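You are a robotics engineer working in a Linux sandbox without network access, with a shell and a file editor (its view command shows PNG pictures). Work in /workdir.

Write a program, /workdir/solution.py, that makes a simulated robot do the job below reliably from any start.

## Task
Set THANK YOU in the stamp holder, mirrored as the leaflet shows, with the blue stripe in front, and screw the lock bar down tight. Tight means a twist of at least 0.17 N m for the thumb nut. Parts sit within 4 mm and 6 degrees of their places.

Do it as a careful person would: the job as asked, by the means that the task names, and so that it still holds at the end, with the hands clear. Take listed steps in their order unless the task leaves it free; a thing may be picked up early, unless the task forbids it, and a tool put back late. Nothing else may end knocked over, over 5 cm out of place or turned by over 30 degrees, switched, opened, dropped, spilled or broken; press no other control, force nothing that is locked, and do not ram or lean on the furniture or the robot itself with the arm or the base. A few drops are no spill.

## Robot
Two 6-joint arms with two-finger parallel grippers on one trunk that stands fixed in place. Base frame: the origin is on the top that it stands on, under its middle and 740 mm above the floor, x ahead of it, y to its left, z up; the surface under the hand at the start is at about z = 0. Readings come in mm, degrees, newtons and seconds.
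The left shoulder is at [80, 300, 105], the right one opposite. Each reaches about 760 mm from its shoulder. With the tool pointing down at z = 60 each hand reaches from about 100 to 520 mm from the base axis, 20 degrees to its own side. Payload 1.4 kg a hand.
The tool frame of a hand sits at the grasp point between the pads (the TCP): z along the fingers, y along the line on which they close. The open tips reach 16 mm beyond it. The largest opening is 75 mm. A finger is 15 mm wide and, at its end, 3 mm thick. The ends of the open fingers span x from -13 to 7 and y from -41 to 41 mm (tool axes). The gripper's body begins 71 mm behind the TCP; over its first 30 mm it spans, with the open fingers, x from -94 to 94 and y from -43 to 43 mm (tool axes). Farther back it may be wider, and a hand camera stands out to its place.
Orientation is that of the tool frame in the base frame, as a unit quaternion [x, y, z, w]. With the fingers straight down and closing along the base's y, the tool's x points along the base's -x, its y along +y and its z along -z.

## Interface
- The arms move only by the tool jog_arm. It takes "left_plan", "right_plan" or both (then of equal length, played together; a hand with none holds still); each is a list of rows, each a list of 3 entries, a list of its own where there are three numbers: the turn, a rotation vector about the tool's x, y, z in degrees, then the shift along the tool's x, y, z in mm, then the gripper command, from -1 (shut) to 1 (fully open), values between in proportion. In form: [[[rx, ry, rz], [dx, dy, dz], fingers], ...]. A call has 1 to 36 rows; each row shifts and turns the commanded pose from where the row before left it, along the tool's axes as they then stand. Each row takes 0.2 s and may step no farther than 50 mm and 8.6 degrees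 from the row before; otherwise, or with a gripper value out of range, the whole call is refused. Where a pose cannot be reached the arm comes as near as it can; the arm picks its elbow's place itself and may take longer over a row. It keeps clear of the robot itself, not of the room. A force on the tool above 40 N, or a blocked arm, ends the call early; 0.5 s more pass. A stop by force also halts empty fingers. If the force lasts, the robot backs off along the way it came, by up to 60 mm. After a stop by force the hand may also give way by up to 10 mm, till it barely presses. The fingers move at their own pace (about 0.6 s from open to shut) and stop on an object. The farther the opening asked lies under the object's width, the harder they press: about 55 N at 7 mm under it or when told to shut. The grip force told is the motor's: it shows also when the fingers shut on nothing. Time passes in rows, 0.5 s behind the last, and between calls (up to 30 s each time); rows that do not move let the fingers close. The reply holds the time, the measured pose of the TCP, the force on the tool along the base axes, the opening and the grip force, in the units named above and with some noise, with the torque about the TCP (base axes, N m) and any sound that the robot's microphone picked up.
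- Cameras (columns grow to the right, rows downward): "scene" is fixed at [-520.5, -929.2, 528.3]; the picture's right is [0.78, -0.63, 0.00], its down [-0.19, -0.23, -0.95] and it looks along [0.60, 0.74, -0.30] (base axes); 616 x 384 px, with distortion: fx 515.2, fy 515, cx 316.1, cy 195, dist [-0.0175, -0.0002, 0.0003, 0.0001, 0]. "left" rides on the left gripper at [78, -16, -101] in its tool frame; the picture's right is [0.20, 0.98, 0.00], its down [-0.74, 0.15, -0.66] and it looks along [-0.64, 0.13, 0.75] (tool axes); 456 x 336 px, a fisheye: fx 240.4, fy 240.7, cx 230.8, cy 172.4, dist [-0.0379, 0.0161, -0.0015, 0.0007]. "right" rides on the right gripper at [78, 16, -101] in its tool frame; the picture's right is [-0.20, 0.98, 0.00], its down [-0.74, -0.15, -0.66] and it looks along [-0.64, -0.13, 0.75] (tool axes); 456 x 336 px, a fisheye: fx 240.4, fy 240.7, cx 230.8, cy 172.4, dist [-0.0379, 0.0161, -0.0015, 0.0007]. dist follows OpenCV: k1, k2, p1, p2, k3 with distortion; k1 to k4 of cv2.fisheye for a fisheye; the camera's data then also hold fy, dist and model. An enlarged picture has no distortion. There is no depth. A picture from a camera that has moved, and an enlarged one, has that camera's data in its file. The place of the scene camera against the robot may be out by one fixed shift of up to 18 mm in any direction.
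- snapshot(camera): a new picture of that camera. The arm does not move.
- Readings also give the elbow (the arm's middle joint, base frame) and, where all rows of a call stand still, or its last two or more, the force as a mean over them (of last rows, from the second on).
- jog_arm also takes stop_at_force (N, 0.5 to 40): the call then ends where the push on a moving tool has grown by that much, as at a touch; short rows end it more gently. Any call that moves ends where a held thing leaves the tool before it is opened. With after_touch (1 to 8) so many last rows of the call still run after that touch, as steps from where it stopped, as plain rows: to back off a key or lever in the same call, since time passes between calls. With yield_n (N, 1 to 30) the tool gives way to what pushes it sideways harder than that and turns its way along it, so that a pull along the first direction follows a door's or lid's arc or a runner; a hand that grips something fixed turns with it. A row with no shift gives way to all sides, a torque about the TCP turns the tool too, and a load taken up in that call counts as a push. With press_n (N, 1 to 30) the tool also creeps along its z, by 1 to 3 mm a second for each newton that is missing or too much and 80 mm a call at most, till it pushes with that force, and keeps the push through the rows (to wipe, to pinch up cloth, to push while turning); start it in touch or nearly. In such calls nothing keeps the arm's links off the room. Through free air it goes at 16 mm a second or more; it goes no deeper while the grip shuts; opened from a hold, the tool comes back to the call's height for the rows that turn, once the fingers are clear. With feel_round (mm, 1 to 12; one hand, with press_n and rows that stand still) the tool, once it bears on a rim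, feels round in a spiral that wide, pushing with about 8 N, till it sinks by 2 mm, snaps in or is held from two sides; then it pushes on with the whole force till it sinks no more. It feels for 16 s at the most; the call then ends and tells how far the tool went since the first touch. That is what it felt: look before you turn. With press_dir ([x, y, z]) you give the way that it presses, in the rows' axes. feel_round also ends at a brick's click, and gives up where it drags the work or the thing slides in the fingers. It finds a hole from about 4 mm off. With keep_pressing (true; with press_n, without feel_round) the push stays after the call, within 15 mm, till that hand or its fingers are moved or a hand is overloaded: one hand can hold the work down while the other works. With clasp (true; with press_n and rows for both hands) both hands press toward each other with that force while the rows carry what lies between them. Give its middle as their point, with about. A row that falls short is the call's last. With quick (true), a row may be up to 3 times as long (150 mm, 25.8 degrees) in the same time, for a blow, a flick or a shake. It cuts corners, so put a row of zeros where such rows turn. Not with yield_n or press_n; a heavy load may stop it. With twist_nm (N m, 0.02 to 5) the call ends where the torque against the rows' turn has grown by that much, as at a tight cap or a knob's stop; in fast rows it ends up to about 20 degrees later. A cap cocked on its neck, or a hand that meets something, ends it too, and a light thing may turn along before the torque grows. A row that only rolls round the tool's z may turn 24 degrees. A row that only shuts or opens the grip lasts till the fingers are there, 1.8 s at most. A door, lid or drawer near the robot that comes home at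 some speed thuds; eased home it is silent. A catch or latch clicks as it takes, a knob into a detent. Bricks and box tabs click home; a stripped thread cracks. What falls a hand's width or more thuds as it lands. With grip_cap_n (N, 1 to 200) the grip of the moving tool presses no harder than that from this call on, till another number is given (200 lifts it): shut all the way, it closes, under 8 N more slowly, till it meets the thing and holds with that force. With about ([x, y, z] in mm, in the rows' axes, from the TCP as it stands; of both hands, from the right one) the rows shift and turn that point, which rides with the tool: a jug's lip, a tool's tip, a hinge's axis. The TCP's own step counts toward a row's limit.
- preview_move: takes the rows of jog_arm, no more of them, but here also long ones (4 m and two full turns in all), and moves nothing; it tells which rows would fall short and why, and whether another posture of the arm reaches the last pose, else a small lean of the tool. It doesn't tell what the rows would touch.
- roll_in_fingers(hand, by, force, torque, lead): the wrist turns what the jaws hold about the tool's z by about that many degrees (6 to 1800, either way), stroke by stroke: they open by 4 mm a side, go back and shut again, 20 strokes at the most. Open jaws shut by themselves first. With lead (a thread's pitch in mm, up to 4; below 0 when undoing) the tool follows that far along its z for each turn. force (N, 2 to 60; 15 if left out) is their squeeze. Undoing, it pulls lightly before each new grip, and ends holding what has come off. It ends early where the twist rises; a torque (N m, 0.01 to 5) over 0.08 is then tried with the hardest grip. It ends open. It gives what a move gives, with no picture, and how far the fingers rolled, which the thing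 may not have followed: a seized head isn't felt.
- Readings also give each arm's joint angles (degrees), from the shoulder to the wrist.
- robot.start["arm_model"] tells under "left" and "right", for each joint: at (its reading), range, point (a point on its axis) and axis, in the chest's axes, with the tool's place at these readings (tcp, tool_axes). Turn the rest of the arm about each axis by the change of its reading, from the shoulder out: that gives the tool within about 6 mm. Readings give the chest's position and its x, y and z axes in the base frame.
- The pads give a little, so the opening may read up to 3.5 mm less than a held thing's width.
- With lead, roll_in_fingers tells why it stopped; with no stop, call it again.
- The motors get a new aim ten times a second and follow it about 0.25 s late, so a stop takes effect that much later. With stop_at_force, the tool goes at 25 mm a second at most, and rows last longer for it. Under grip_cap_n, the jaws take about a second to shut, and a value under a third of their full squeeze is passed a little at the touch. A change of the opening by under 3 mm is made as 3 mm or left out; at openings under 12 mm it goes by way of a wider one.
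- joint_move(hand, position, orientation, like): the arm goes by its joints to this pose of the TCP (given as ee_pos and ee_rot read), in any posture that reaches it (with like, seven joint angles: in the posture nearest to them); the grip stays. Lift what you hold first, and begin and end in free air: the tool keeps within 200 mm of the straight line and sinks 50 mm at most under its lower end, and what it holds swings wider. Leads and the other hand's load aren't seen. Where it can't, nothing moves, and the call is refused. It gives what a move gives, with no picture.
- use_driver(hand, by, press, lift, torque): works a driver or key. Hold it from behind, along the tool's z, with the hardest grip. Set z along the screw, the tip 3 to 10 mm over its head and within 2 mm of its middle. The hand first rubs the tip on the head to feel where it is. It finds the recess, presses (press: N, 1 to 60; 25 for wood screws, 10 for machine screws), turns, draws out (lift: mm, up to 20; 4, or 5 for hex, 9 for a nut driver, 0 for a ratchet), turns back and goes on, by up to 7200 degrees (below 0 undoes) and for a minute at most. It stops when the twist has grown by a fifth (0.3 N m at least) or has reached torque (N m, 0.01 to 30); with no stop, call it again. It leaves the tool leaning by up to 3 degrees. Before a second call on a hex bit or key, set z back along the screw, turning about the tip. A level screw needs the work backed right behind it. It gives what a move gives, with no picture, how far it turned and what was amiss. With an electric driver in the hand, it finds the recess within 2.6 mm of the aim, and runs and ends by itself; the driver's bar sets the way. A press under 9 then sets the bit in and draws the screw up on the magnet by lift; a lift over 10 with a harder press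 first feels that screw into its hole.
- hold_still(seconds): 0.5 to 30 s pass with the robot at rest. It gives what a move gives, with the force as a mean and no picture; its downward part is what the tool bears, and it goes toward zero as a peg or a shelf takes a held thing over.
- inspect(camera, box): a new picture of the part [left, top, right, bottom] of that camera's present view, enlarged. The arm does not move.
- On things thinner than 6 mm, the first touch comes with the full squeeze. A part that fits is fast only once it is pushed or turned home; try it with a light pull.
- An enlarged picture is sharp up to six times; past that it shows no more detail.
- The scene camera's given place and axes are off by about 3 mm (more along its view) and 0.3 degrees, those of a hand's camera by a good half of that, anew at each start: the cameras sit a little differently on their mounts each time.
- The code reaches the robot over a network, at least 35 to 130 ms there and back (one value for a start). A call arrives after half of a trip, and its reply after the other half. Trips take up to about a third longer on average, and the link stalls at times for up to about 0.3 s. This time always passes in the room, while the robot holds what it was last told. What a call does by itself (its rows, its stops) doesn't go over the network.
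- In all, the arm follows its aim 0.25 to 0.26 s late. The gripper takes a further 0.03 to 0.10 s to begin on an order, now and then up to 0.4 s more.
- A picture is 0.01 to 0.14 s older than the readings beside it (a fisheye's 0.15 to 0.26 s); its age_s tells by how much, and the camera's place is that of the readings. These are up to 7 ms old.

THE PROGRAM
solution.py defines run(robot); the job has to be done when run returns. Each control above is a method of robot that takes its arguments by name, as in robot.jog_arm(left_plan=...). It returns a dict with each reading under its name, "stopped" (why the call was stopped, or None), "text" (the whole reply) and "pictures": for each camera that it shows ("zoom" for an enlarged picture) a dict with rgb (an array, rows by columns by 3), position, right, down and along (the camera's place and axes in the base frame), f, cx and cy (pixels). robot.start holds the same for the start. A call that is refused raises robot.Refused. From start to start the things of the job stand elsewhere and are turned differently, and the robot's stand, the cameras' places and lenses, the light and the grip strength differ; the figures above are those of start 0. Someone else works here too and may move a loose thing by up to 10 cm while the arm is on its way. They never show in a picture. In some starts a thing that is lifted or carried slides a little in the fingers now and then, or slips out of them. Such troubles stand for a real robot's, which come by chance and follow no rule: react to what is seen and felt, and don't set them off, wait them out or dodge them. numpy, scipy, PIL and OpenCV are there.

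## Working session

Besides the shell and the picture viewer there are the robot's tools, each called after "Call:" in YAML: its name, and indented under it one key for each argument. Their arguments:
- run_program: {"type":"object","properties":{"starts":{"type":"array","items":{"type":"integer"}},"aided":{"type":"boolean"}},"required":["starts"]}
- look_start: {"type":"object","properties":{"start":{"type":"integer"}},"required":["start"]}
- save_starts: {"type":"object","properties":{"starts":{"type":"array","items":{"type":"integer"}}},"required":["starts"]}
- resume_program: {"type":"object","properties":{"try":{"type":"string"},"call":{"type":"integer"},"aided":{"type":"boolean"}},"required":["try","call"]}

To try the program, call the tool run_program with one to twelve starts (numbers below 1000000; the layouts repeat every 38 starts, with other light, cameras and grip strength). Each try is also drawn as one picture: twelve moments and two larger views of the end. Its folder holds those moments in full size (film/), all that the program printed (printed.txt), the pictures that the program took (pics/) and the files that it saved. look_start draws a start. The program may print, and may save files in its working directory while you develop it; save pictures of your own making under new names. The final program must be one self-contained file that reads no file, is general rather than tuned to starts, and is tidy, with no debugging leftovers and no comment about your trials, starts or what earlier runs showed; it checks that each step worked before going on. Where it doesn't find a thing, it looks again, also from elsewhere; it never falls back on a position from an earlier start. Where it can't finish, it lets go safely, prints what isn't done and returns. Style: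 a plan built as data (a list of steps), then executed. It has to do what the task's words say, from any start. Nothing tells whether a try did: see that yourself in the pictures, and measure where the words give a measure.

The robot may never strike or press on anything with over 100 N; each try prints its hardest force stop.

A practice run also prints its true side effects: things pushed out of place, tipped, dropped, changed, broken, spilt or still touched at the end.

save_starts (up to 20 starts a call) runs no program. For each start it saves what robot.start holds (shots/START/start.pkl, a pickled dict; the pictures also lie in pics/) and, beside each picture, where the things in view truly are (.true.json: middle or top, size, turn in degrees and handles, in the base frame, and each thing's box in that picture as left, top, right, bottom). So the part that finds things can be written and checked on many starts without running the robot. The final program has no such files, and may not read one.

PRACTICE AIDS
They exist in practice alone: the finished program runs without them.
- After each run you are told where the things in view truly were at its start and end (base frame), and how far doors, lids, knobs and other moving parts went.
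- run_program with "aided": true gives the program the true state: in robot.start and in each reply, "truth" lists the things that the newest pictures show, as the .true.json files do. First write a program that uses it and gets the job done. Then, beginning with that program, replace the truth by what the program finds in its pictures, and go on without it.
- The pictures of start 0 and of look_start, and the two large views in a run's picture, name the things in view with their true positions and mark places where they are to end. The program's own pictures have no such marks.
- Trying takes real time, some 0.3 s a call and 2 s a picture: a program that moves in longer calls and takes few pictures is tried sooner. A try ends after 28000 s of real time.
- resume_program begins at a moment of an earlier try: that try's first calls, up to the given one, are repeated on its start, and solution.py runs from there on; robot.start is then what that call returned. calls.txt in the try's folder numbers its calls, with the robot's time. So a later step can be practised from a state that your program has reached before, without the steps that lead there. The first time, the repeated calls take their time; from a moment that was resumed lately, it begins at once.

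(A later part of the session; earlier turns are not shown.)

```bash
cd /workdir; cat dev/parts/85_job.py
```

```text
# ----------------------------------------------------------------- the job

def folded(swing, glance=0):
    """Joint angles of a raised, drawn-in arm; at glance 1 or -1 its camera looks straight down, inward or outward."""
    return np.array([swing, -5, 90 + 7 * abs(glance), 84, 90 - 35 * glance, 90 * glance], float)


PARKED = folded(-35)
SURVEY = [(-35, -1), (0, -1), (35, -1), (65, -1), (35, 1), (0, 1), (-35, 1), (-65, 1)]
STILL = [np.zeros(6)] * 2


class Job:
    """The skills that the plan's steps are made of."""

    def __init__(self, robot):
        self.robot, self.calibration = robot, Calibration()
        self.arms = [Arm(robot, name, self.calibration) for name in SIDES]
        self.table = Table(self.calibration)
        self.eyes, self.planner = Eyes(self.table), Planner(self.table, self.arms)
        self.arm, self.load, self.surveys = None, None, 0

    @property
    def holder(self):
        return self.calibration.holder

    # Getting about

    def moving_points(self, arm):
        points = hand_points(arm.width)
        return np.vstack([points, apply(self.load.held, body_points(self.load.shape))]) if self.load else points

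    def rise(self, arm):
        """Go straight up till the hand and its load are above the parts of the stamp."""
        missing = CLEAR - apply(arm.tool, self.moving_points(arm))[:, 2].min()
        if missing > 0:
            arm.follow([arm.joints_near(shift(z=z) @ arm.tool) for z in np.linspace(0, missing, 5)[1:]], .25)

    def travel(self, arm, goal, then=None):
        """Go to these joint angles by the way that keeps best clear of everything.

        If the tool is to go on to the pose then, there has to be room for it to work there.
        """
        self.use(arm)
        self.rise(arm)
        points = self.moving_points(arm)

        def stops(route, count):
            return [q for a, b in zip([arm.q] + route, route) for q in np.linspace(a, b, count + 1)[1:]]

        def risk(route):
            bodies = [apply(arm.tool_at(q), points) for q in stops(route, 8)]
            return sum(self.table.chart.crowding(p) + max(CLEAR - 8 - p[:, 2].min(), 0) for p in bodies) + .3 * len(route)

        routes = [[goal]]
        for height in (130, 170, 215):
            with contextlib.suppress(Trouble):
                start, end = arm.raised(arm.tool, height), arm.raised(arm.tool_at(goal), height)
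                routes += [[start, end, goal], [start, folded(min(start[0], 45)), folded(min(end[0], 45)), end, goal]]
        work = [] if then is None else [arm.joints_near(then) + size * BREAKAWAY for size in (1.4, -1.4)]
        arm.find_aim()
        for route in sorted(routes, key=risk):
            path = stops(route, 30 // len(route))
            passed = arm.passable(path + work)
            if passed == len(path + work):
                return arm.follow(route)
            if passed >= len(path):
                break
        self.planner.failed.append((arm, arm.tool_at(goal)))
        raise Blocked("the robot itself is in the way")

    def use(self, arm):
        """Only one arm works at a time; the other waits folded."""
        if self.arm not in (arm, None):
            self.travel(self.arm, PARKED)
        self.arm = arm

    # Finding the things

    def unfold(self):
        for arm in self.arms:
            arm.opening = 0
            arm.follow([arm.raised(arm.tool, 170), folded(arm.q[0]), PARKED])

    def survey(self):
        """Look over the whole table from above, from other places each time."""
        self.use(None)
        offset = (0, 17, -12, 8)[self.surveys % 4]
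        self.surveys += 1
        views, seen = [], []
        for arm in self.arms:
            arm.opening = 0
            for swing, glance in SURVEY:
                arm.follow([folded(swing + offset, glance)])
                views.append(self.eyes.scan(arm, seen))
            arm.follow([PARKED])
        if not self.eyes.has_holder:
            raise Trouble("no holder to be seen")
        self.table.loose = []
        for camera, shape, sight in seen:
            self.table.note(shape, standing(camera(), shape, sight), sight.score)
        self.table.chart = Chart(views, [(thing.shape, thing.place) for thing in self.table.loose] + [(HOLDER, self.holder)])

    def calibrate(self):
        """Each arm looks at the holder from three sides, which tells how it differs from its readings."""
        for arm in self.arms:
            x, y = self.holder[:2, 3] - arm_foot(arm.side)[:2]
            if np.hypot(x, y) < 560:
                for roll, z in ((0, 120), (-70, 95), (70, 95)):
                    arm.opening = FULL_OPENING
                    self.travel(arm, arm.joints_near(tool_down(*self.holder[:2, 3], z, np.degrees(np.arctan2(y, x)) + roll)))
                    self.eyes.see_holder(arm, reach=10)

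    def locate(self, shape):
        if self.table.likeliest(shape) is None:
            self.survey()
        if self.table.likeliest(shape) is None:
            raise Trouble("it is nowhere to be seen")
        return self.table.likeliest(shape)

    # Taking and setting down

    def approach(self, thing, move):
        """Go above a thing and look; tells whether it lies as the move expects."""
        arm, shape = move.grasp.arm, thing.shape
        self.use(arm)
        arm.opening = move.grasp.width + 16
        tool = move.source @ move.grasp.pose
        self.travel(arm, arm.joints_near(shift(z=CLEAR - 5) @ tool), tool)
        self.table.loose.remove(thing)
        for half in (55, 140):
            found = [other for other in self.eyes.look_over(arm, thing.place[:2, 3], half, shape is BAR) if other.shape is shape]
            for other in found:
                place = min(copies(shape, other.place), key=lambda place: abs(yaw_of(inv(move.source) @ place)))
                if apart(place, move.source) < 15 and abs(yaw_of(inv(move.source) @ place)) < 16:
                    self.table.forget(place, but=other)
                    move.source = place if shape is not NUT else flat(*place[:2, 3], yaw_of(move.source))
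                    return True
        return False

    def take(self, shape, move):
        arm, grasp = move.grasp.arm, move.grasp
        gap = clearance(apply(move.source @ grasp.pose, hand_points(grasp.width + 8)), self.table.obstacles(move.source))
        arm.opening = grasp.width + 8 + 2 * np.clip((gap - 2) / 2, 0, 3)
        arm.slide(shift(z=APPROACH) @ move.source @ grasp.pose, speed=.4)
        place = self.eyes.measure(arm, shape, move.source)
        if place is None:
            raise Trouble("it is not there any more")
        place = flat(*place[:2, 3], yaw_of(move.source if shape is NUT else place))
        tool = place @ grasp.pose
        arm.ease(shift(z=APPROACH - 4) @ tool, shift(z=APPROACH - 5) @ tool, tool, step=4)
        if abs(arm.tool[2, 3] - tool[2, 3]) < 6:
            arm.settle(place, inv(grasp.pose), np.array([3, 3, 3, 1.5, 1.5, 1.5]), 2)
        if abs(arm.miss(place, inv(grasp.pose))[3:]).max() > 4:
            raise Trouble("the fingers did not get round it")
        arm.grip(0, grip_cap_n=200)
        if not -4 < arm.width - grasp.width < 1.5:
            raise Trouble("the grip missed it")
        held = inv(arm.tool) @ place
        held[1, 3] -= apply(held, (0, 0, shape.grip_height))[1]
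        self.table.forget(place)
        self.load = Load(arm, shape, held)

    def let_go(self, gap):
        """Open the fingers by this much on each side, and lift the hand."""
        arm = self.arm
        arm.grip(arm.width + 1 + 2 * gap)
        self.load = None
        self.rise(arm)

    def set_down(self, place):
        load, arm = self.load, self.arm
        self.travel(arm, arm.joints_near(shift(z=CLEAR) @ place @ inv(load.held)), place @ inv(load.held))
        load.look()
        self.eyes.look_over(arm, place[:2, 3], 70)
        if not self.planner.is_free(load.shape, place, self.table.obstacles()):
            raise Trouble("its place on the table is taken")
        arm.follow([arm.joints_near(shift(z=z) @ place @ inv(load.held)) for z in (45, 30, 15)], .3)
        arm.ease(shift(z=-2) @ place @ inv(load.held), step=4)
        if load.place[2, 3] > 4:
            raise Trouble("it did not reach the table")
        self.table.note(load.shape, flat(*load.place[:2, 3], yaw_of(load.place)), 10)
        self.let_go(5)

    def pick_up(self, thing, move):
        """Take hold of a thing as the move says; tells whether that was possible."""
        try:
            if not self.approach(thing, move):
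                return False
            self.take(thing.shape, move)
        except Blocked:
            return False
        except Trouble:
            self.planner.failed.append((move.grasp.arm, move.source @ move.grasp.pose))
            raise
        return True

    def fetch(self, shape, goals, rise, away=0):
        """Get a thing into a hand so that it can go to one of the goals in the holder; gives that goal."""
        for _ in range(20):
            thing = self.locate(shape)
            move = self.planner.next_move(thing, [self.holder @ goal for goal in goals], rise, away)
            goal = inv(self.holder) @ move.target
            if self.pick_up(thing, move):
                if move.last:
                    return goal
                self.set_down(move.target)
        raise Trouble("it cannot be got hold of")

    # Turning the holder

    def stroke(self, poses, yaws, worth):
        """The best arm, and the first and last of a falling run of yaws through which it can turn the hand.

        poses gives the tool's pose for a yaw, and worth what a stroke between two yaws is good for.
        """
        best = (0,)
        for arm in self.arms:
            efforts = np.array([self.planner.effort(arm, poses(yaw), 15, 34, []) for yaw in yaws])
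            for i, j in itertools.combinations(range(len(yaws)), 2):
                option = (worth(yaws[i], yaws[j]) - 10 * efforts[i:j + 1].max(), arm, yaws[i], yaws[j])
                best = max(best, option, key=lambda option: option[0])
        if len(best) == 1:
            raise Trouble("it is out of reach")
        return best[1:]

    def make_room(self):
        """Take the stamp's parts out of the circle that the holder sweeps; tells whether that is clear now."""
        for _ in range(10):
            near = [thing for thing in self.table.loose if SWEPT_RADIUS > norm(
                apply(thing.place, body_points(thing.shape))[:, :2] - self.holder[:2, 3], 1).min()]
            if not near or any(thing.shape.name in SPARE_LETTERS for thing in near):
                return not near
            move = self.planner.aside(near[0], box((-SWEPT_RADIUS,) * 3, (SWEPT_RADIUS,) * 3, flat(*self.holder[:2, 3], 0)))
            if self.pick_up(near[0], move):
                self.set_down(move.target)
        return False

    def face_front(self):
        """Turn the holder by its rib till the blue stripe is in front."""
        def missing():
            return wrap(FRONT_YAW - yaw_of(self.holder))

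        def round_rib(yaw, lift=0.0):
            return self.holder @ tool_down(0, 0, FLOOR + 7 + lift, yaw) @ PAD

        def worth(a, b):
            turns = [end - start for start, end in ((a, b), (b, a)) if start % 180 == 0]
            return max((abs(missing()) - abs(wrap(missing() - turn)) for turn in turns), default=-1)

        for _ in range(5):
            if abs(missing()) < 30:
                return
            if not self.make_room():
                raise Trouble("there is no room to turn it")
            arm, start, end = self.stroke(round_rib, np.arange(360, -361, -10), worth)
            if start % 180 or abs(wrap(missing() - (end - start))) > abs(wrap(missing() - (start - end))) and end % 180 == 0:
                start, end = end, start
            arm.opening = 2 * POCKET_INNER + 20
            self.travel(arm, arm.joints_near(round_rib(start, CLEAR - FLOOR)))
            self.eyes.see_holder(arm)
            arm.ease(round_rib(start, 16), round_rib(start, 15), round_rib(start), step=4)
            if abs(arm.miss(round_rib(start))[3:]).max() > 4:
                raise Trouble("the fingers did not get round its rib")
            arm.grip(0, grip_cap_n=200)
            if not -4 < arm.width - 2 * POCKET_INNER < 1.5:
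                raise Trouble("the grip missed its rib")
            held = inv(arm.tool) @ self.holder
            try:
                arm.follow([arm.joints_for(round_rib(yaw)) for yaw in np.linspace(start, end, 40)[1:]], .4)
            finally:
                self.calibration.reset_holder(arm.tool @ held)
            self.let_go(7)
            self.eyes.see_holder(arm, reach=10)
        raise Trouble("it does not turn")

    # Fitting the parts

    def carrying(self, goal):
        """The pose of the tool that has the load at this place in the holder."""
        return self.holder @ goal @ inv(self.load.held)

    def height(self):
        return self.load.place[2, 3]

    def aim(self):
        """Look at the load and at the holder under it."""
        load = self.load
        load.look()
        slid = to_vector(inv(load.taken) @ load.held)
        if norm(slid[:3]) > 14 or norm(slid[3:] + np.cross(np.radians(slid[:3]), (0, 0, load.shape.grip_height))) > 6:
            raise Trouble("it has shifted in the fingers")
        self.eyes.see_holder(load.arm, [box(load.shape.low, load.shape.high, load.place)])

    def check_block(self, arm, shape, place):
        """Where a block stands in its pocket, or None if it is not properly in."""
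        view = arm.zoom(bounds(shape, self.holder @ place, 12))
        covers = in_camera(view, self.table.fitted_boxes() + self.table.holder_boxes())
        sight = fit_shape(view, shape, inv(view.camera()) @ self.holder @ place, 4, (2, 2, 3, 3, 2, 3), covers, starts=4)
        seen = inv(self.holder) @ standing(view.camera(), shape, sight, FLOOR)
        off = to_vector(inv(place) @ seen)
        if read_glyph(view, sight.pose)[0] > .7 and abs(off[3]) < 3.2 and abs(off[4]) < 2.2 and abs(off[2]) < 4.5:
            return flat(seen[0, 3], place[1, 3], 0, FLOOR)
        return None

    def set_block(self, name, row, x):
        """Stand a block in a pocket: down beside its neighbour onto the rib, out to the wall, then down and home."""
        shape, middle = BLOCKS[name], row * (POCKET_INNER + POCKET_OUTER) / 2
        beside = [thing.place[0, 3] for thing in self.table.fitted if thing.place[1, 3] * row > 0]
        neighbour = min(beside, key=lambda other: abs(other - x), default=x + 50)
        away = np.sign(x - neighbour)
        high = neighbour + away * max(abs(x - neighbour), 24)
        low = np.clip(high, -LAST_LANE, LAST_LANE)
        high = high if beside else low
        self.fetch(shape, [shift(x, middle, FLOOR)], 38, away)
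        arm = self.arm

        def at(along, outward, z):
            return self.carrying(shift(along, middle + row * outward, z))

        self.travel(arm, arm.joints_near(at(high, -2.5, CLEAR)))
        for _ in range(4):
            self.aim()
            arm.ease(at(high, -2.5, 51), step=4, fading=3)
            self.aim()
            arm.ease(at(high, -2.5, 48), at(high, -2.5, 27), fading=2)
            if self.height() < 33:
                arm.ease(at(low, -2.5, 26), at(low, -2.5, 25), at(low, -2.5, 16), at(low, 2, 15.5), at(low, 2, 9),
                         at(x + 1.5, 1.5, 9))
                if self.height() < FLOOR + 3:
                    break
            arm.ease(at(low, -1, 30), at(high, -1, 51), step=4, fading=2)
        else:
            raise Trouble("it does not go in")
        place = shift((inv(self.holder) @ self.load.place)[0, 3], middle, FLOOR)
        self.let_go(6.5)
        self.eyes.see_holder(arm, [box(shape.low, shape.high, self.holder @ place)])
        place = self.check_block(arm, shape, place)
        if place is None:
            raise Trouble("it does not sit in its pocket")
        self.table.fitted.append(Thing(shape, place))

    def thread_on(self, goal, tolerance, sight):
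        """Bring the hole or holes of the load over the studs, and feel them onto them; sight takes the aim."""
        arm, load = self.arm, self.load

        def over(height):
            return shift(z=STUD_TOP + height - goal[2, 3]) @ goal

        def is_on():
            arm.ease(self.carrying(over(-9)), step=1.5)
            if self.height() > STUD_TOP - 2.5:
                return False
            load.look()
            foot = apply(inv(self.holder @ goal) @ load.place, corners(load.shape.low, load.shape.high)[::2])
            return foot[:, 2].max() + goal[2, 3] < STUD_TOP - 2 and norm(foot.mean(0)[:2]) < 3

        self.travel(arm, arm.joints_near(self.carrying(over(CLEAR - STUD_TOP))))
        for _ in range(6):
            sight()
            arm.ease(self.carrying(over(7)), self.carrying(over(6)), self.carrying(over(2)), step=4)
            arm.settle(self.holder @ over(2), load.held, tolerance, 3)
            if is_on():
                return
            with contextlib.suppress(Interrupted):
                arm.jog(STILL, press_n=6, feel_round=3, press_dir=(-arm.tool[2, :3]).tolist())
            arm.aim = None
            if self.height() < STUD_TOP - 2 and is_on():
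                return
            arm.ease(shift(z=STUD_TOP + 6 - self.height()) @ arm.tool, self.carrying(over(20)), step=3, fading=1)
        raise Trouble("it does not go on")

    def on_studs(self, arm, shape, place):
        """The pose in the holder of a thing that is on the studs at about this place, or None."""
        view = arm.zoom(bounds(shape, self.holder @ place, 12))
        covers = in_camera(view, self.table.fitted_boxes())
        guess = inv(view.camera()) @ self.holder @ place
        sight = fit_shape(view, shape, guess, 8, (1, 3, .5, 1, 1, 8), covers, starts=6)
        return inv(self.holder) @ view.camera() @ sight.pose if sight.score > .4 else None

    def set_bar(self):
        goal = self.fetch(BAR, [shift(z=STUD_TOP - 6)], 14)
        self.thread_on(goal, np.array([2, 1, .35, .7, .7, 1.2]), self.aim)
        self.let_go(2)
        self.on_studs(self.arm, BAR, shift(z=RIB_TOP))
        self.table.fitted.append(Thing(BAR, shift(z=RIB_TOP)))

    def set_nut(self, x):
        goal = self.fetch(NUT, [flat(x, 0, yaw, THREAD_TOP) for yaw in (0, -25, 25)], 14)
        arm = self.arm

        def sight():
            arm.follow([arm.joints_near(self.carrying(shift(z=CLEAR - THREAD_TOP) @ goal) @ shift(x=-9))])
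            self.aim()
            self.eyes.see_part(arm, STUD, shift(x, 0, STUD_TOP), [box(NUT.low, NUT.high, self.load.place)])

        self.thread_on(goal, np.array([2, 2, 8, .7, .7, 1.2]), sight)
        self.let_go(5)
        place = self.on_studs(arm, NUT, shift(x, 0, THREAD_TOP))
        if place is None or norm(place[:3, 3] - (x, 0, THREAD_TOP)) > 4:
            raise Trouble("it does not sit on its stud")
        self.table.fitted.append(Thing(NUT, shift(x, 0, THREAD_TOP)))

    # Screwing down

    def round_stud(self, nut, yaw, lift=0.0):
        """The pose of the tool that has the pads round a nut; yaw counts from the holder's rib."""
        return self.holder @ nut.place @ tool_down(0, 0, NUT.grip_height + lift, yaw) @ PAD

    def best_stroke(self, nut):
        """The arm, and the turns at which it begins and ends a stroke, with the fingers clear of the blocks."""
        best = (-np.inf,)
        for arm in self.arms:
            x, y = (self.holder @ nut.place)[:2, 3] - arm_foot(arm.side)[:2]
            yaws = np.degrees(np.arctan2(y, x)) - yaw_of(self.holder) + np.arange(115, -116, -5)
            efforts = np.array([self.planner.effort(arm, self.round_stud(nut, yaw), 12, 34, []) for yaw in yaws])
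            aslant = np.maximum(abs(wrap(yaws, 180)) - 25, 0)
            for i, j in itertools.combinations(range(len(yaws)), 2):
                worth = yaws[i] - yaws[j] - 1.5 * (aslant[i] + aslant[j]) - 10 * efforts[i:j + 1].max()
                best = max(best, (worth, arm, yaws[i], yaws[j]), key=lambda option: option[0])
        if best[0] < 0:
            raise Trouble("the nut is out of reach")
        return best[1:]

    def twist(self, arm, nut, start, end, step):
        """Turn the hand clockwise round the stud; gives the torque that it then bears."""
        yaws = np.linspace(start, end, int((start - end) / step) + 2)
        arm.drag([arm.joints_for(self.round_stud(nut, yaw, (yaw - start) / 360 * PITCH)) for yaw in yaws[1:]])
        return arm.reply[arm.name + "_ft_torque"][2]

    def regrip(self, arm, nut, yaw, force, look):
        """Open the fingers, lift them clear, turn the hand back to yaw and take hold of the nut again."""
        arm.opening = 2 * NUT.radius + 8
        if arm is not self.arm or apart(arm.tool, self.round_stud(nut, yaw)) > 12:
            self.travel(arm, arm.joints_near(self.round_stud(nut, yaw, 30)))
            self.eyes.see_holder(arm)
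            look = True
        else:
            arm.grip(arm.opening)
            now = yaw + wrap(yaw_of(arm.tool @ inv(self.round_stud(nut, yaw))) + 135) - 135
            turns = np.linspace(now, yaw, 8)
            arm.follow([arm.joints_near(self.round_stud(nut, now, 15))], .4)
            arm.follow([arm.joints_near(self.round_stud(nut, turn, 15)) for turn in turns], 1)
        if look and not self.eyes.see_part(arm, NUT, nut.place):
            self.eyes.see_holder(arm)
        arm.ease(self.round_stud(nut, yaw, 11), self.round_stud(nut, yaw, 10), self.round_stud(nut, yaw), step=4, fading=5)
        if abs(arm.miss(self.round_stud(nut, yaw))[3:]).max() > 4:
            raise Trouble("the fingers did not get round the nut")
        arm.grip(0, grip_cap_n=force)
        if not -4 < arm.width - 2 * NUT.radius < 1.5:
            raise Trouble("the grip missed the nut")

    def tighten(self, x):
        """Run a nut down with a light grip, which slips when it seats; then pull it tight with a hard one."""
        nut = next(thing for thing in self.table.fitted if thing.shape is NUT and thing.place[0, 3] == x)
        arm, start, end = self.best_stroke(nut)
        for stroke in range(int(7 * 360 / (start - end)) + 1):
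            self.regrip(arm, nut, start, 28, stroke % 2 == 0)
            self.twist(arm, nut, start, end, 8)
            nut.place[2, 3] = max(nut.place[2, 3] - (start - end) / 360 * PITCH, RIB_TOP + BAR.high[2])
        self.regrip(arm, nut, start, 200, True)
        for yaw in np.arange(start, start - 60, -4):
            if self.twist(arm, nut, yaw, yaw - 4, 1) > .9:
                break
        arm.grip(2 * NUT.radius + 8)
        self.rise(arm)

    def finish(self):
        self.use(None)

    def recover(self):
        """Get the working hand free and clear, setting down what it holds."""
        arm = self.arm
        if arm is None:
            return
        arm.read(self.robot.hold_still(seconds=.5))
        if self.load and not self.load.is_there():
            self.load = None
        if self.load:
            self.set_down(self.planner.spot_for(self.load))
        elif arm.opening == 0:
            self.let_go(4)
        self.rise(arm)
```

```bash
cd /workdir; cat dev/hooks.py dev/tracer.py dev/lg.py dev/ed.py dev/rep.py dev/pics.py dev/x_drop.py
```

```text
import numpy as np, functools
def install(P,R):
    J={}
    def wrap(cls,name,before=None,after=None):
        f=getattr(cls,name)
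        def g(*a,**k):
            if before: before(*a,**k)
            r=f(*a,**k)
            if after: after(r,*a,**k)
            return r
        setattr(cls,name,g)
    say=lambda *a:print('%4d %4.0f'%(R.n,R.clock),*a)
    xyy=lambda p:'(%.0f %.0f %.0f)'%(p[0,3],p[1,3],P.yaw_of(p))
    wrap(P.Job,'__init__',None,lambda r,j,*a:J.update(j=j))
    co=P.carry_out
    def carry_out(job,title,*a):
        say('=====',title); return co(job,title,*a)
    P.carry_out=carry_out
    def tr(name):
        H=[t for t in R.truth if 'holder' in t['name']]
        if not H: return ''
        H=P.flat(*H[0]['centre'][:2],H[0]['yaw'])@P.shift(y=3.5); o=[]
        for t in R.truth:
            if 'yaw' not in t or 'centre' not in t: continue
            n=t['name'].replace('letter ','').replace(' block','').replace('lock ','').replace('thumb ','')
            p=P.inv(H)@P.flat(*t['centre'][:2],t['yaw'],t['centre'][2])
            if n.lower()==name.lower() and abs(p[0,3])<100 and abs(p[1,3])<60: o.append('%s[%.0f %.0f %.0f y%.0f t%.0f]'%(n,*p[:3,3],P.yaw_of(p),t['tilt']))
        return 'TRUE '+' '.join(o)
    J['tr']=tr
    def surveyed(r,j): say('holder',xyy(j.holder),' '.join('%s%s%.1f'%(t.shape.name,xyy(t.place),t.weight) for t in j.table.loose),'pics',R.pics)
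    wrap(P.Job,'survey',None,surveyed)
    def planned(m,pl,thing,*a):
        g=m.grasp; t=g.pose@P.tool_down(0,0,0,0)
        say('move',thing.shape.name,g.arm.name,'turn %.0f lean %.0f'%(P.yaw_of(t),P.tilt_of(t)*np.sign(np.cos(np.radians(P.yaw_of(t)))*g.pose[0,2]+np.sin(np.radians(P.yaw_of(t)))*g.pose[1,2]+1e-9)),xyy(m.source),'->',xyy(m.target),'effort %.1f'%m.effort,'last' if m.last else 'DETOUR')
    wrap(P.Planner,'next_move',None,planned)
    wrap(P.Job,'approach',None,lambda r,j,t,m:r or say('NOT THERE',t.shape.name))
    wrap(P.Job,'take',None,lambda r,j,s,m:say(' took w%.1f'%j.arm.width,P.to_vector(m.grasp.pose@j.load.held)))
    fs=P.fit_shape
    def fit_shape(view,shape,guess,*a,**k):
        s=fs(view,shape,guess,*a,**k); J['fit']=(s,P.to_vector(P.inv(guess)@s.pose)); return s
    P.fit_shape=fit_shape
    last=lambda:'%.2f %.2f s%.1f %s'%(J['fit'][0].score,J['fit'][0].shown,J['fit'][0].surprise,J['fit'][1])
    wrap(P.Load,'look',None,lambda r,l:say('  load',last(),P.to_vector(P.inv(l.taken)@l.held)))
    wrap(P.Eyes,'see_holder',None,lambda r,*a,**k:say('  holder',last()))
    wrap(P.Eyes,'find_holder',None,lambda r,e,a,*b:r and say('  find_holder',a.name,last(),xyy(e.calibration.holder)))
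    wrap(P.Eyes,'measure',None,lambda r,*a,**k:say('  measure',last()))
    def eased(r,arm,*a,**k):
        j=J['j']
        if j.load: say('  at',P.to_vector(P.inv(j.holder)@j.load.place) if P.apart(j.holder,j.load.place)<100 else j.load.place[:3,3])
    wrap(P.Arm,'ease',None,eased)
    wrap(P.Job,'check_block',None,lambda r,j,a,s,p:say(' check',last(),'OK %.1f'%r[0,3] if r is not None else 'BAD',tr(s.name)))
    wrap(P.Job,'on_studs',None,lambda r,j,a,s,p:say(' on_studs',last(),r if r is None else P.to_vector(r),tr(s.name)))
    wrap(P.Eyes,'see_part',None,lambda r,e,a,s,*b:say('  part',type(s).__name__,last(),r,tr('nut')))
    wrap(P.Arm,'can_pass',None,lambda r,*a:r or say('  blocked'))
    wrap(P.Job,'best_stroke',None,lambda r,*a:say(' stroke',r[0].name,r[1:]))
    wrap(P.Job,'twist',None,lambda r,j,a,n,*b:say('  twist tz %.2f lead %.2f grip %.0f z %.1f'%(r,a.lead[5],a.reply[a.name+'_grasp_force'],n.place[2,3]),a.lead,np.array(a.reply[a.name+'_force'])))
    wrap(P.Job,'recover',lambda j:say('RECOVER'))
    def jogged(r,arm,rows,**k):
        if 'feel_round' in k: eased(r,arm)
    wrap(P.Arm,'jog',None,jogged)
    R.J=J
    return J
"""dev wrapper: runs prog.run with a trace in out.txt, a picture-free log.pkl"""
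import sys,pickle,re,time,contextlib,traceback,functools,resource
import numpy as np, cv2
cv2.setNumThreads(1)
np.set_printoptions(precision=1,suppress=True,linewidth=200)
class Log:
    def __init__(s,robot):
        s.r=robot; s.start=robot.start; s.Refused=robot.Refused; s.log=[]; s.n=0; s.clock=0; s.pics=0; s.truth=[]; s.f=open('log.pkl','wb'); s.add('start',{},robot.start)
    def add(s,n,k,r):
        r=dict(r)
        if r.get('pictures'): r['pictures']={c:dict(p,rgb=cv2.imencode('.jpg',p['rgb'],[1,97,cv2.IMWRITE_JPEG_SAMPLING_FACTOR,cv2.IMWRITE_JPEG_SAMPLING_FACTOR_444])[1]) for c,p in r['pictures'].items()}
        pickle.dump((n,k,r,None),s.f); s.f.flush()
    def __getattr__(s,n):
        def f(**k):
            try: r=getattr(s.r,n)(**k)
            except s.Refused as e: print('   REFUSED',n,e); raise
            s.n+=1; s.add(n,k,r); s.clock=r.get('clock',s.clock)
            if n in('snapshot','inspect'): s.pics+=1; s.truth=r.get('truth') or []
            elif n!='preview_move':
                odd=[l for l in r['text'].split('\n') if l.strip() and not re.match(r'(clock|left_|right_|chest|left joints allow|right joints allow)',l) and not re.match(r'(done|ran|moved)\b[^;:]*$',l)]
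                if odd: print('   #%d %s:'%(s.n,n),' | '.join(odd)[:300])
            return r
        return f
def traced(P,script=None):
    def run(robot):
        out=sys.stdout
        with open('out.txt','w',buffering=1) as f, contextlib.redirect_stdout(f):
            R=Log(robot); import hooks; hooks.install(P,R)
            try: (script or P.run)(R)
            except Exception: traceback.print_exc(file=f); print('CRASH',file=out)
            print('END clock %.0f calls %d pics %d cpu %.0f mem %d'%(R.clock,R.n,R.pics,time.process_time(),resource.getrusage(0).ru_maxrss//1000))
        print(open('out.txt').read().strip().split('\n')[-2][:100])
    return run
import pickle,cv2,numpy as np,glob
def load(run):
    if not run.startswith('/'): run='/workdir/runs/'+run
    out=[]
    with open(run+'/log.pkl','rb') as f:
        while True:
            try: out.append(pickle.load(f))
            except Exception: break
    return out
def pic(r,cam=None):
    p=r['pictures']; c=cam or list(p)[0]
    return dict(p[c],rgb=cv2.imdecode(p[c]['rgb'],1))
def sub(p,a,b,n=1):
    p='/workdir/dev/parts/'+p; s=open(p).read(); assert s.count(a)>=1,(p,a); open(p,'w').write(s.replace(a,b) if n==0 else s.replace(a,b,n))
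def between(p,a,b,new):
    p='/workdir/dev/parts/'+p; s=open(p).read(); i=s.index(a); j=s.index(b,i) if b else len(s); open(p,'w').write(s[:i]+new+s[j:])
"""replay a logged run through prog up to a call, to get the job state"""
import sys,io,contextlib; sys.path.insert(0,'/workdir/dev')
from lg import *
import prog as P
np.set_printoptions(precision=2,suppress=True,linewidth=200)
class Stop(BaseException): pass
def dec(r):
    r=dict(r)
    if r.get('pictures'): r['pictures']={c:dict(p,rgb=cv2.imdecode(p['rgb'],1)) for c,p in r['pictures'].items()}
    return r
def view(L,i,arm=None,cal=None):
    """stand-alone view with nominal calibration"""
    class R: start=dec(L[0][2])
    cam=L[i][1]['camera']; a=P.Arm(R,cam,cal or P.Calibration())
    j=max(k for k in range(i) if cam+'_gripper_width' in L[k][2]); a.width=L[j][2][cam+'_gripper_width']
    return a.view_of(pic(L[i][2])),a
def draw(v,place,pts,im,col,k=1):
    for p in v.pixels(P.apply(place,pts)): cv2.circle(im,tuple(((p+.5)*k*8).astype(int)),6,col,-1,cv2.LINE_AA,3)
"""pics.py RUN COLS i j-k ... -> /tmp/a.png"""
import sys; sys.path.insert(0,'/workdir/dev')
from lg import *
L=load(sys.argv[1]); cols=int(sys.argv[2]); idx=[]
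for a in sys.argv[3:]:
    idx+=list(range(int(a.split('-')[0]),int(a.split('-')[1])+1)) if '-' in a else [int(a)]
ims=[]
for i in idx:
    if i<len(L) and L[i][2].get('pictures'):
        im=pic(L[i][2])['rgb'][...,::-1]; c=np.zeros((456,456,3),np.uint8); im=im[:456,:456]; c[:im.shape[0],:im.shape[1]]=im
        cv2.putText(c,str(i),(5,20),0,.7,(0,0,255),2); ims.append(c)
while len(ims)%cols: ims.append(ims[0]*0)
cv2.imwrite('/tmp/a.png',np.vstack([np.hstack(ims[i:i+cols]) for i in range(0,len(ims),cols)]))
import numpy as np,contextlib
import prog as P
def script(R):
    job=P.Job(R)
    rec=P.Job.recover; dropped=[]
    def recover(j):
        had=j.load; a=j.arm
        if had and not had.is_there():
            at=had.place; print('DROP',had.shape.name,'from',at[:3,3],'rel',P.apply(P.inv(j.holder),at[:3,3]))
            rec(j); c=at[:2,3]; x,y=c-P.arm_foot(a.side)[:2]; a.opening=75; done=False
            for roll,z in((0,130),(-70,100),(70,100)):
                with contextlib.suppress(P.Trouble):
                    j.travel(a,a.joints_near(P.tool_down(*c,z,np.degrees(np.arctan2(y,x))+roll)))
                    a.snapshot()
                    T=[t for t in R.truth if t['name'].lower().replace('letter ','').replace(' block','').split()[-1]==had.shape.name.lower()]
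                    if T:
                        t=min(T,key=lambda t:P.norm(t['centre'][:2]-c)); c=np.array(t['centre'][:2]); x,y=c-P.arm_foot(a.side)[:2]
                        if not done: print('DROP lies',t['centre'],t.get('yaw'),t.get('tilt'),'rel',P.apply(P.inv(j.holder),t['centre'])); done=True
                    a.zoom(P.square(c,60)); print('DROP view',R.n)
            dropped.append(1)
        else: rec(j)
    P.Job.recover=recover
    loc=P.Job.locate
    def locate(j,shape):
        if dropped and j.table.likeliest(shape) is None: raise P.Trouble('dropped')
        return loc(j,shape)
    P.Job.locate=locate
    tw=P.Job.twist
    def twist(j,a,n,s,e,step):
        r=tw(j,a,n,s,e,step)
        if step==1: a.snapshot(); print('        ',R.J['tr']('nut'))
        return r
    P.Job.twist=twist
    for step in P.PLAN:
        try: P.carry_out(job,*step)
        except StopIteration: pass
    print('finished')
```

```bash
cd /workdir; for d in runs/030_*; do echo "$d: $(grep -a 'twist tz' $d/out.txt | awk '{printf "%s ", $5}' | sed 's/0\././g' | cut -c1-420)"; done; grep -a -h 'on_studs' runs/030_*/out.txt | grep -a bar | cut -c1-200
```

```text
runs/030_start10: .04 .03 .03 .05 .06 .05 .04 .06 .04 .05 .21 .24 .27 .27 .37 .45 .53 .61 .62 .64 .58 .53 .42 .37 .31 .31 .42 .57 .01 .05 .06 .02 .05 .05 .04 .03 .05 .07 .04 .14 .10 .14 .31 .22 .26 .37 .47 .53 .54 .68 .58 .51 .48 .45 .35 .25 .23 
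runs/030_start13: .04 .02 .09 .01 .08 .02 .02 .06 .07 .06 .06 .21 .17 .35 .45 .52 .57 .49 .48 .31 .33 .20 .25 .39 .52 .58 .49 .42 .04 .04 .03 .03 .05 .06 .07 .04 .04 .09 .04 .11 .11 .39 .36 .30 .24 .20 .26 .46 .55 .54 .52 .45 .33 .33 .24 .20 
runs/030_start21: .06 .06 .04 .01 .03 .05 .04 .03 .07 .04 .05 .16 .21 .18 .03 .05 .04 .06 .07 .05 .08 .09 .01 .04 .06 .05 .29 .31 .24 .40 .48 .53 .54 .49 .38 .38 .23 .16 .25 .37 .50 .56 .48 .41 
runs/030_start3: .04 .05 .05 .04 .01 .04 .06 .05 .07 .07 .06 .18 .15 .21 .32 .23 .20 .13 .19 .39 .43 .48 .60 .45 .41 .36 .21 .14 .19 .01 .02 .05 .03 .04 .07 .04 .05 .04 .05 .29 .28 .20 .38 .37 .31 .25 .12 .17 .37 .45 .49 .51 .44 .36 .33 .19 .10 
runs/030_start47: .06 .04 .02 .06 .03 .07 .07 .05 .03 .05 .09 .06 .12 .08 .11 .34 .35 .46 .51 .50 .53 .48 .42 .37 .28 .14 .21 .44 .52 .59 .09 .07 .04 .06 .06 .05 .09 .06 .06 .04 .04 .31 .23 .20 .16 .22 .44 .44 .51 .56 .57 .48 .42 .40 .28 .20 .23 .39 
runs/030_start5: .07 .06 .07 .03 .05 .07 .03 .04 .06 .06 .03 .16 .25 .20 .20 .18 .34 .48 .51 .56 .58 .58 .51 .42 .38 .31 .19 .27 .49 .03 .05 .06 .04 .07 .04 .03 .09 .08 .02 .04 .29 .32 .17 .17 .30 .38 .49 .55 .53 .57 .49 .41 .37 .31 .16 .23 .41 
runs/030_start6: .05 .03 .03 .05 .08 .07 .06 .01 .04 .05 .08 .07 .29 .30 .24 .38 .49 .52 .55 .55 .45 .40 .32 .22 .24 .37 .48 .60 .49 .51 .03 .04 .03 .07 .05 .01 .03 .07 .06 .05 .08 .30 .30 .32 .39 .45 .51 .53 .54 .52 .44 .36 .27 .20 .25 .44 .54 .60 .52 
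runs/030_start7: .03 .08 .04 .06 .04 .08 .06 .03 .07 .02 .05 .16 .18 .20 .38 .33 .22 .26 .31 .45 .53 .57 .59 .54 .51 .42 .35 .30 .19 .06 .04 .07 .04 .07 .08 .07 .07 .05 .05 .20 .25 .28 .20 .25 .39 .47 .47 .56 .58 .52 .45 .42 .29 .25 .21 .31 .49 
runs/030_start8: .06 .05 .06 .02 .05 .03 .03 .04 .04 .03 .05 .05 .26 .28 .23 .42 .52 .54 .58 .56 .55 .45 .35 .26 .16 .28 .49 .53 .67 .57 .06 .07 .08 .05 .02 .05 .03 .02 .02 .05 .04 .21 .26 .37 .46 .52 .58 .60 .55 .53 .40 .36 .26 .16 .32 .53 .61 .63 
runs/030_start9: .07 .09 .08 .03 .07 .10 .05 .05 .05 .04 .02 .06 .36 .34 .34 .54 .44 .32 .22 .26 .54 .70 .67 .47 .46 .26 .22 .35 .66 .72 .09 .04 .07 .04 .04 .08 .08 .07 .05 .10 .07 .40 .38 .40 .32 .57 .69 .56 .49 .37 .25 .23 .52 .67 .70 .56 .45 .36 .22 
 547 1062  on_studs 0.29 0.55 s0.0 [-0.3 -0.4 -0.1  1.  -0.6  1.6] None TRUE bar[-1 1 24 y0 t0]
1024 1457  on_studs 0.36 0.52 s0.0 [ 0.5  0.8 -0.1  0.3  0.3 -0.2] None TRUE bar[0 -1 24 y0 t0]
 548  872  on_studs 0.41 0.59 s0.0 [ 0.4  0.4 -0.  -1.7  0.6  1.4] [ 0.4  0.4 -0.  -1.7  0.6 19.2] TRUE bar[0 0 24 y0 t0]
 695 1302  on_studs 0.42 0.72 s0.0 [-0.  -0.8 -0.3  1.5  0.  11.1] [-0.  -0.8 -0.3  1.5  0.  28.9] TRUE bar[1 -0 36 y180 t0]
 469  835  on_studs 0.45 0.68 s0.0 [ 1.5 -1.  -0.1  1.1  1.3 -1.4] [ 1.5 -1.  -0.1  1.1  1.3 16.5] TRUE bar[1 1 24 y0 t0]
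 837 1325  on_studs 0.36 0.58 s0.0 [ 1.3 -0.2  0.6 -0.4  1.2  0.6] None TRUE bar[0 -0 24 y0 t0]
 969 1696  on_studs 0.52 0.66 s0.0 [-0.5 -0.5 -0.  -0.6  0.2 12. ] [-0.5 -0.5 -0.  -0.6  0.2 29.8] TRUE bar[-1 1 36 y0 t0]
 496  920  on_studs 0.32 0.62 s0.0 [ 0.  -0.2  0.1 -0.7  0.2  0.5] None TRUE bar[-0 -1 24 y180 t0]
1689  961  on_studs 0.44 0.91 s0.0 [-0.4  0.8  0.1 -1.9  0.2 11.2] [-0.4  0.8  0.1 -1.9  0.2 29.1] TRUE bar[-2 0 36 y0 t0]
```

```bash
cd /workdir; for d in runs/030_*; do echo "== $d"; sed -n '/put the lock bar on/,/put the right nut on/p' $d/out.txt | grep -a -v 'holder\|measure' | cut -c1-170 | tail -9; done 2>&1 | head -120
```

```text
== runs/030_start10
 533 1025   at [ 1.7  0.8 -0.  -3.4  0.8 39.7]
 535 1031   at [ 0.9  0.5  0.  -1.6  2.2 39.5]
 536 1035   at [ 0.4 -0.3 -0.3  1.3  2.9 60.4]
 537 1035   load 0.48 0.70 s0.0 [ 0.4  0.5  0.  -1.3  0.4 -0.8] [-0.   0.6  0.1 -0.5  0.8 -0.1]
 539 1041   at [-0.1 -0.4 -0.2  1.9  0.  43.6]
 543 1058   at [ 0.4  0.5 -0.1 -0.9  1.7 39.3]
 544 1058   load 0.53 0.69 s0.0 [ 0.2  0.4  0.  -1.   0.2 -0.6] [-0.   0.6  0.1 -0.5  0.8 -0.2]
 547 1062  on_studs 0.29 0.55 s0.0 [-0.3 -0.4 -0.1  1.  -0.6  1.6] None TRUE bar[-1 1 24 y0 t0]
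 547 1062 ===== put the right nut on
== runs/030_start13
1014 1432   load 0.58 0.66 s0.0 [ 0.1  0.9 -0.   1.  -0.4 -0.2] [ 0.   0.3 -0.   0.5 -0.3 -0.5]
1016 1438   at [-0.3 -0.3  0.1  1.  -0.4 40.5]
1017 1441   at [-0.1 -0.3 -0.   1.4  0.5 41.6]
1018 1445   at [-0.2 -0.4 -0.   1.2 -0.1 41.9]
1019 1448   at [-0.2 -0.4 -0.1  1.5 -0.4 40.2]
1020 1454   at [ 0.3  0.1 -0.   0.9  0.  38.9]
1021 1454   load 0.60 0.67 s0.0 [-0.1  0.8 -0.   0.4 -0.1  0.3] [-0.   0.5 -0.   0.6 -0.3 -0.4]
1024 1457  on_studs 0.36 0.52 s0.0 [ 0.5  0.8 -0.1  0.3  0.3 -0.2] None TRUE bar[0 -1 24 y0 t0]
1024 1457 ===== put the right nut on
== runs/030_start21
 521  818 ===== put the lock bar on
 521  818 move bar left turn 0 lean 30 (437 -76 -70) -> (297 -42 -91) effort 18.9 last
 535  844  took w16.4 [-0.2  0.3 -0.  -0.5 -0.  -2.7]
 539  849   load 0.53 0.70 s0.0 [ 0.  -0.6 -0.2  2.1  0.7 -0.9] [-0.  -0.2 -0.1  0.4  0.4  0.1]
 541  855   at [-0.1  0.4  0.2 -2.8  0.9 43.4]
 544  868   at [ 0.5 -0.3  0.   1.   1.2 36.3]
 545  868   load 0.57 0.70 s0.0 [ 0.2 -0.6  0.   1.6  0.3 -0.9] [ 0.  -0.4 -0.1  0.8  0.5 -0.1]
 548  872  on_studs 0.41 0.59 s0.0 [ 0.4  0.4 -0.  -1.7  0.6  1.4] [ 0.4  0.4 -0.  -1.7  0.6 19.2] TRUE bar[0 0 24 y0 t0]
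 548  872 ===== put the right nut on
== runs/030_start3
 685 1282   at [ 0.1 -0.9 -0.1  2.  -0.  39.2]
 686 1282   load 0.55 0.69 s0.0 [ 0.2 -0.2  0.   0.5  0.1 -0.3] [ 0.  -1.4 -0.3  1.3  0.8 -0. ]
 687 1287   at [ 0.5 -0.1  0.1 -0.9  0.6 59.5]
 688 1287   load 0.53 0.69 s0.0 [ 0.4 -0.2  0.   0.5  0.1 -0.4] [ 0.  -1.4 -0.3  1.3  0.8 -0. ]
 690 1293   at [ 0.1  0.1 -0.1  0.3  0.2 44.4]
 691 1299   at [ 0.5 -0.5 -0.   1.2  0.6 39.1]
 692 1299   load 0.55 0.69 s0.0 [ 0.3 -0.4 -0.   0.5  0.1 -0.3] [ 0.  -1.5 -0.3  1.3  0.8  0. ]
 695 1302  on_studs 0.42 0.72 s0.0 [-0.  -0.8 -0.3  1.5  0.  11.1] [-0.  -0.8 -0.3  1.5  0.  28.9] TRUE bar[1 -0 36 y180 t0]
 695 1302 ===== put the right nut on
== runs/030_start47
 446  785 move bar left turn 0 lean 20 (395 30 58) -> (268 16 -97) effort 2.9 last
 456  804  took w16.3 [ 0.  -0.2 -0.1  1.   0.  -0.9]
 461  816   load 0.58 0.67 s0.0 [-0.1 -0.1  0.1  1.   0.1  0.4] [-0.  -0.   0.1  0.6  0.   0.7]
 463  822   at [-0.1  0.4  0.2 -0.5 -0.6 42.2]
 464  826   at [-0.1  0.4  0.  -0.6 -0.7 42.9]
 465  832   at [ 0.3 -0.2 -0.   0.1  0.4 38.6]
 466  832   load 0.56 0.67 s0.0 [ 0.6 -0.3 -0.   0.7  0.3 -0.6] [ 0.  -0.1  0.1  0.6  0.1  0.7]
 469  835  on_studs 0.45 0.68 s0.0 [ 1.5 -1.  -0.1  1.1  1.3 -1.4] [ 1.5 -1.  -0.1  1.1  1.3 16.5] TRUE bar[1 1 24 y0 t0]
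 469  835 ===== put the right nut on
== runs/030_start5
 823 1279   at [ 3.6 -2.  -1.  -0.3  2.  41.2]
 825 1284   at [ 1.2 -0.4 -0.1 -1.6  1.7 66. ]
 826 1284   load 0.50 0.77 s0.0 [ 1.1 -0.1 -0.1  0.9  0.2 -1.4] [ 0.1 -1.2 -0.4 -0.   1.4 -1.5]
 828 1291   at [-0.1  0.  -0.  -0.9 -1.  44.8]
 830 1301   at [ 0.6 -0.9  0.1  1.9  1.5 40.2]
 833 1322   at [ 0.3 -0.1  0.  -0.1  1.4 34.3]
 834 1322   load 0.54 0.75 s0.0 [-1.  -0.5  0.3 -0.6 -1.   2. ] [ 0.1 -1.7 -0.2  0.4  0.9 -1. ]
 837 1325  on_studs 0.36 0.58 s0.0 [ 1.3 -0.2  0.6 -0.4  1.2  0.6] None TRUE bar[0 -0 24 y0 t0]
 837 1325 ===== put the right nut on
== runs/030_start6
   #959 jog_arm: the left tool went since the first touch: [-0.3, -1.3, -0.8]
 959 1676   at [ 1.5 -1.3 -0.1  2.9  1.4 41.1]
 961 1681   at [ 0.4  0.1  0.4 -1.7  2.1 58.9]
 962 1681   load 0.49 0.73 s0.0 [ 1.2 -1.4 -0.1  2.6  0.6 -3.2] [ 0.  -0.8 -0.5  1.9  1.8  0.1]
 964 1687   at [-0.2  0.2  0.  -0.6 -0.  44.1]
 965 1693   at [ 0.5 -0.5 -0.1  1.   1.1 38.1]
 966 1693   load 0.54 0.72 s0.0 [ 0.4  0.   0.4 -0.4 -0.7  0.3] [ 0.1 -0.9 -0.4  1.8  1.6  0. ]
 969 1696  on_studs 0.52 0.66 s0.0 [-0.5 -0.5 -0.  -0.6  0.2 12. ] [-0.5 -0.5 -0.  -0.6  0.2 29.8] TRUE bar[-1 1 36 y0 t0]
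 969 1696 ===== put the right nut on
== runs/030_start7
 470  867 ===== put the lock bar on
 470  867 move bar left turn 0 lean 30 (446 -36 -79) -> (341 -4 -97) effort 10.4 last
 483  892  took w16.3 [-0.3  0.  -0.1  0.  -0.1 -3. ]
 487  896   load 0.54 0.69 s0.0 [ 0.2 -0.6 -0.1 -0.1  0.5 -0.6] [ 0.  -0.2 -0.1 -0.2  0.4 -0.5]
 489  903   at [-0.1  0.3  0.1 -1.3 -0.5 43.4]
 492  916   at [ 0.5 -0.1  0.1 -0.4  1.  35.9]
 493  916   load 0.57 0.69 s0.0 [ 0.1 -0.4  0.1  0.1  0.1 -0.1] [ 0.  -0.3 -0.1 -0.2  0.5 -0.5]
 496  920  on_studs 0.32 0.62 s0.0 [ 0.  -0.2  0.1 -0.7  0.2  0.5] None TRUE bar[-0 -1 24 y180 t0]
 496  920 ===== put the right nut on
== runs/030_start8
1664  912 ===== put the lock bar on
1664  912 move bar right turn 180 lean 30 (414 -143 -100) -> (290 -29 -100) effort 45.4 last
1674  928  took w16.6 [ 0.2  0.2  0.1 -0.5  0.   0.4]
1679  934   load 0.58 0.70 s0.0 [ 0.1  1.  -0.1 -1.8  1.2 -1.2] [-0.   0.3 -0.1 -0.2  0.9 -0.2]
1681  940   at [-0.2 -0.6 -0.1  2.8 -1.4 42.9]
1685  957   at [ 0.6  0.5 -0.  -0.6  1.4 38.6]
1686  957   load 0.58 0.70 s0.0 [-0.   0.7  0.  -1.6  0.4 -1. ] [-0.   0.5 -0.1 -0.4  1.  -0.5]
1689  961  on_studs 0.44 0.91 s0.0 [-0.4  0.8  0.1 -1.9  0.2 11.2] [-0.4  0.8  0.1 -1.9  0.2 29.1] TRUE bar[-2 0 36 y0 t0]
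1689  961 ===== put the right nut on
== runs/030_start9
1501 1764 move bar right turn 180 lean 20 (395 34 -122) -> (266 17 -96) effort 3.0 last
1513 1776 NOT THERE bar
put the lock bar on: it is nowhere to be seen
1616 1882 RECOVER
put the lock bar on: it is nowhere to be seen
1723 1986 RECOVER
put the lock bar on: it is nowhere to be seen
1833 2092 RECOVER
1833 2092 ===== put the right nut on
```

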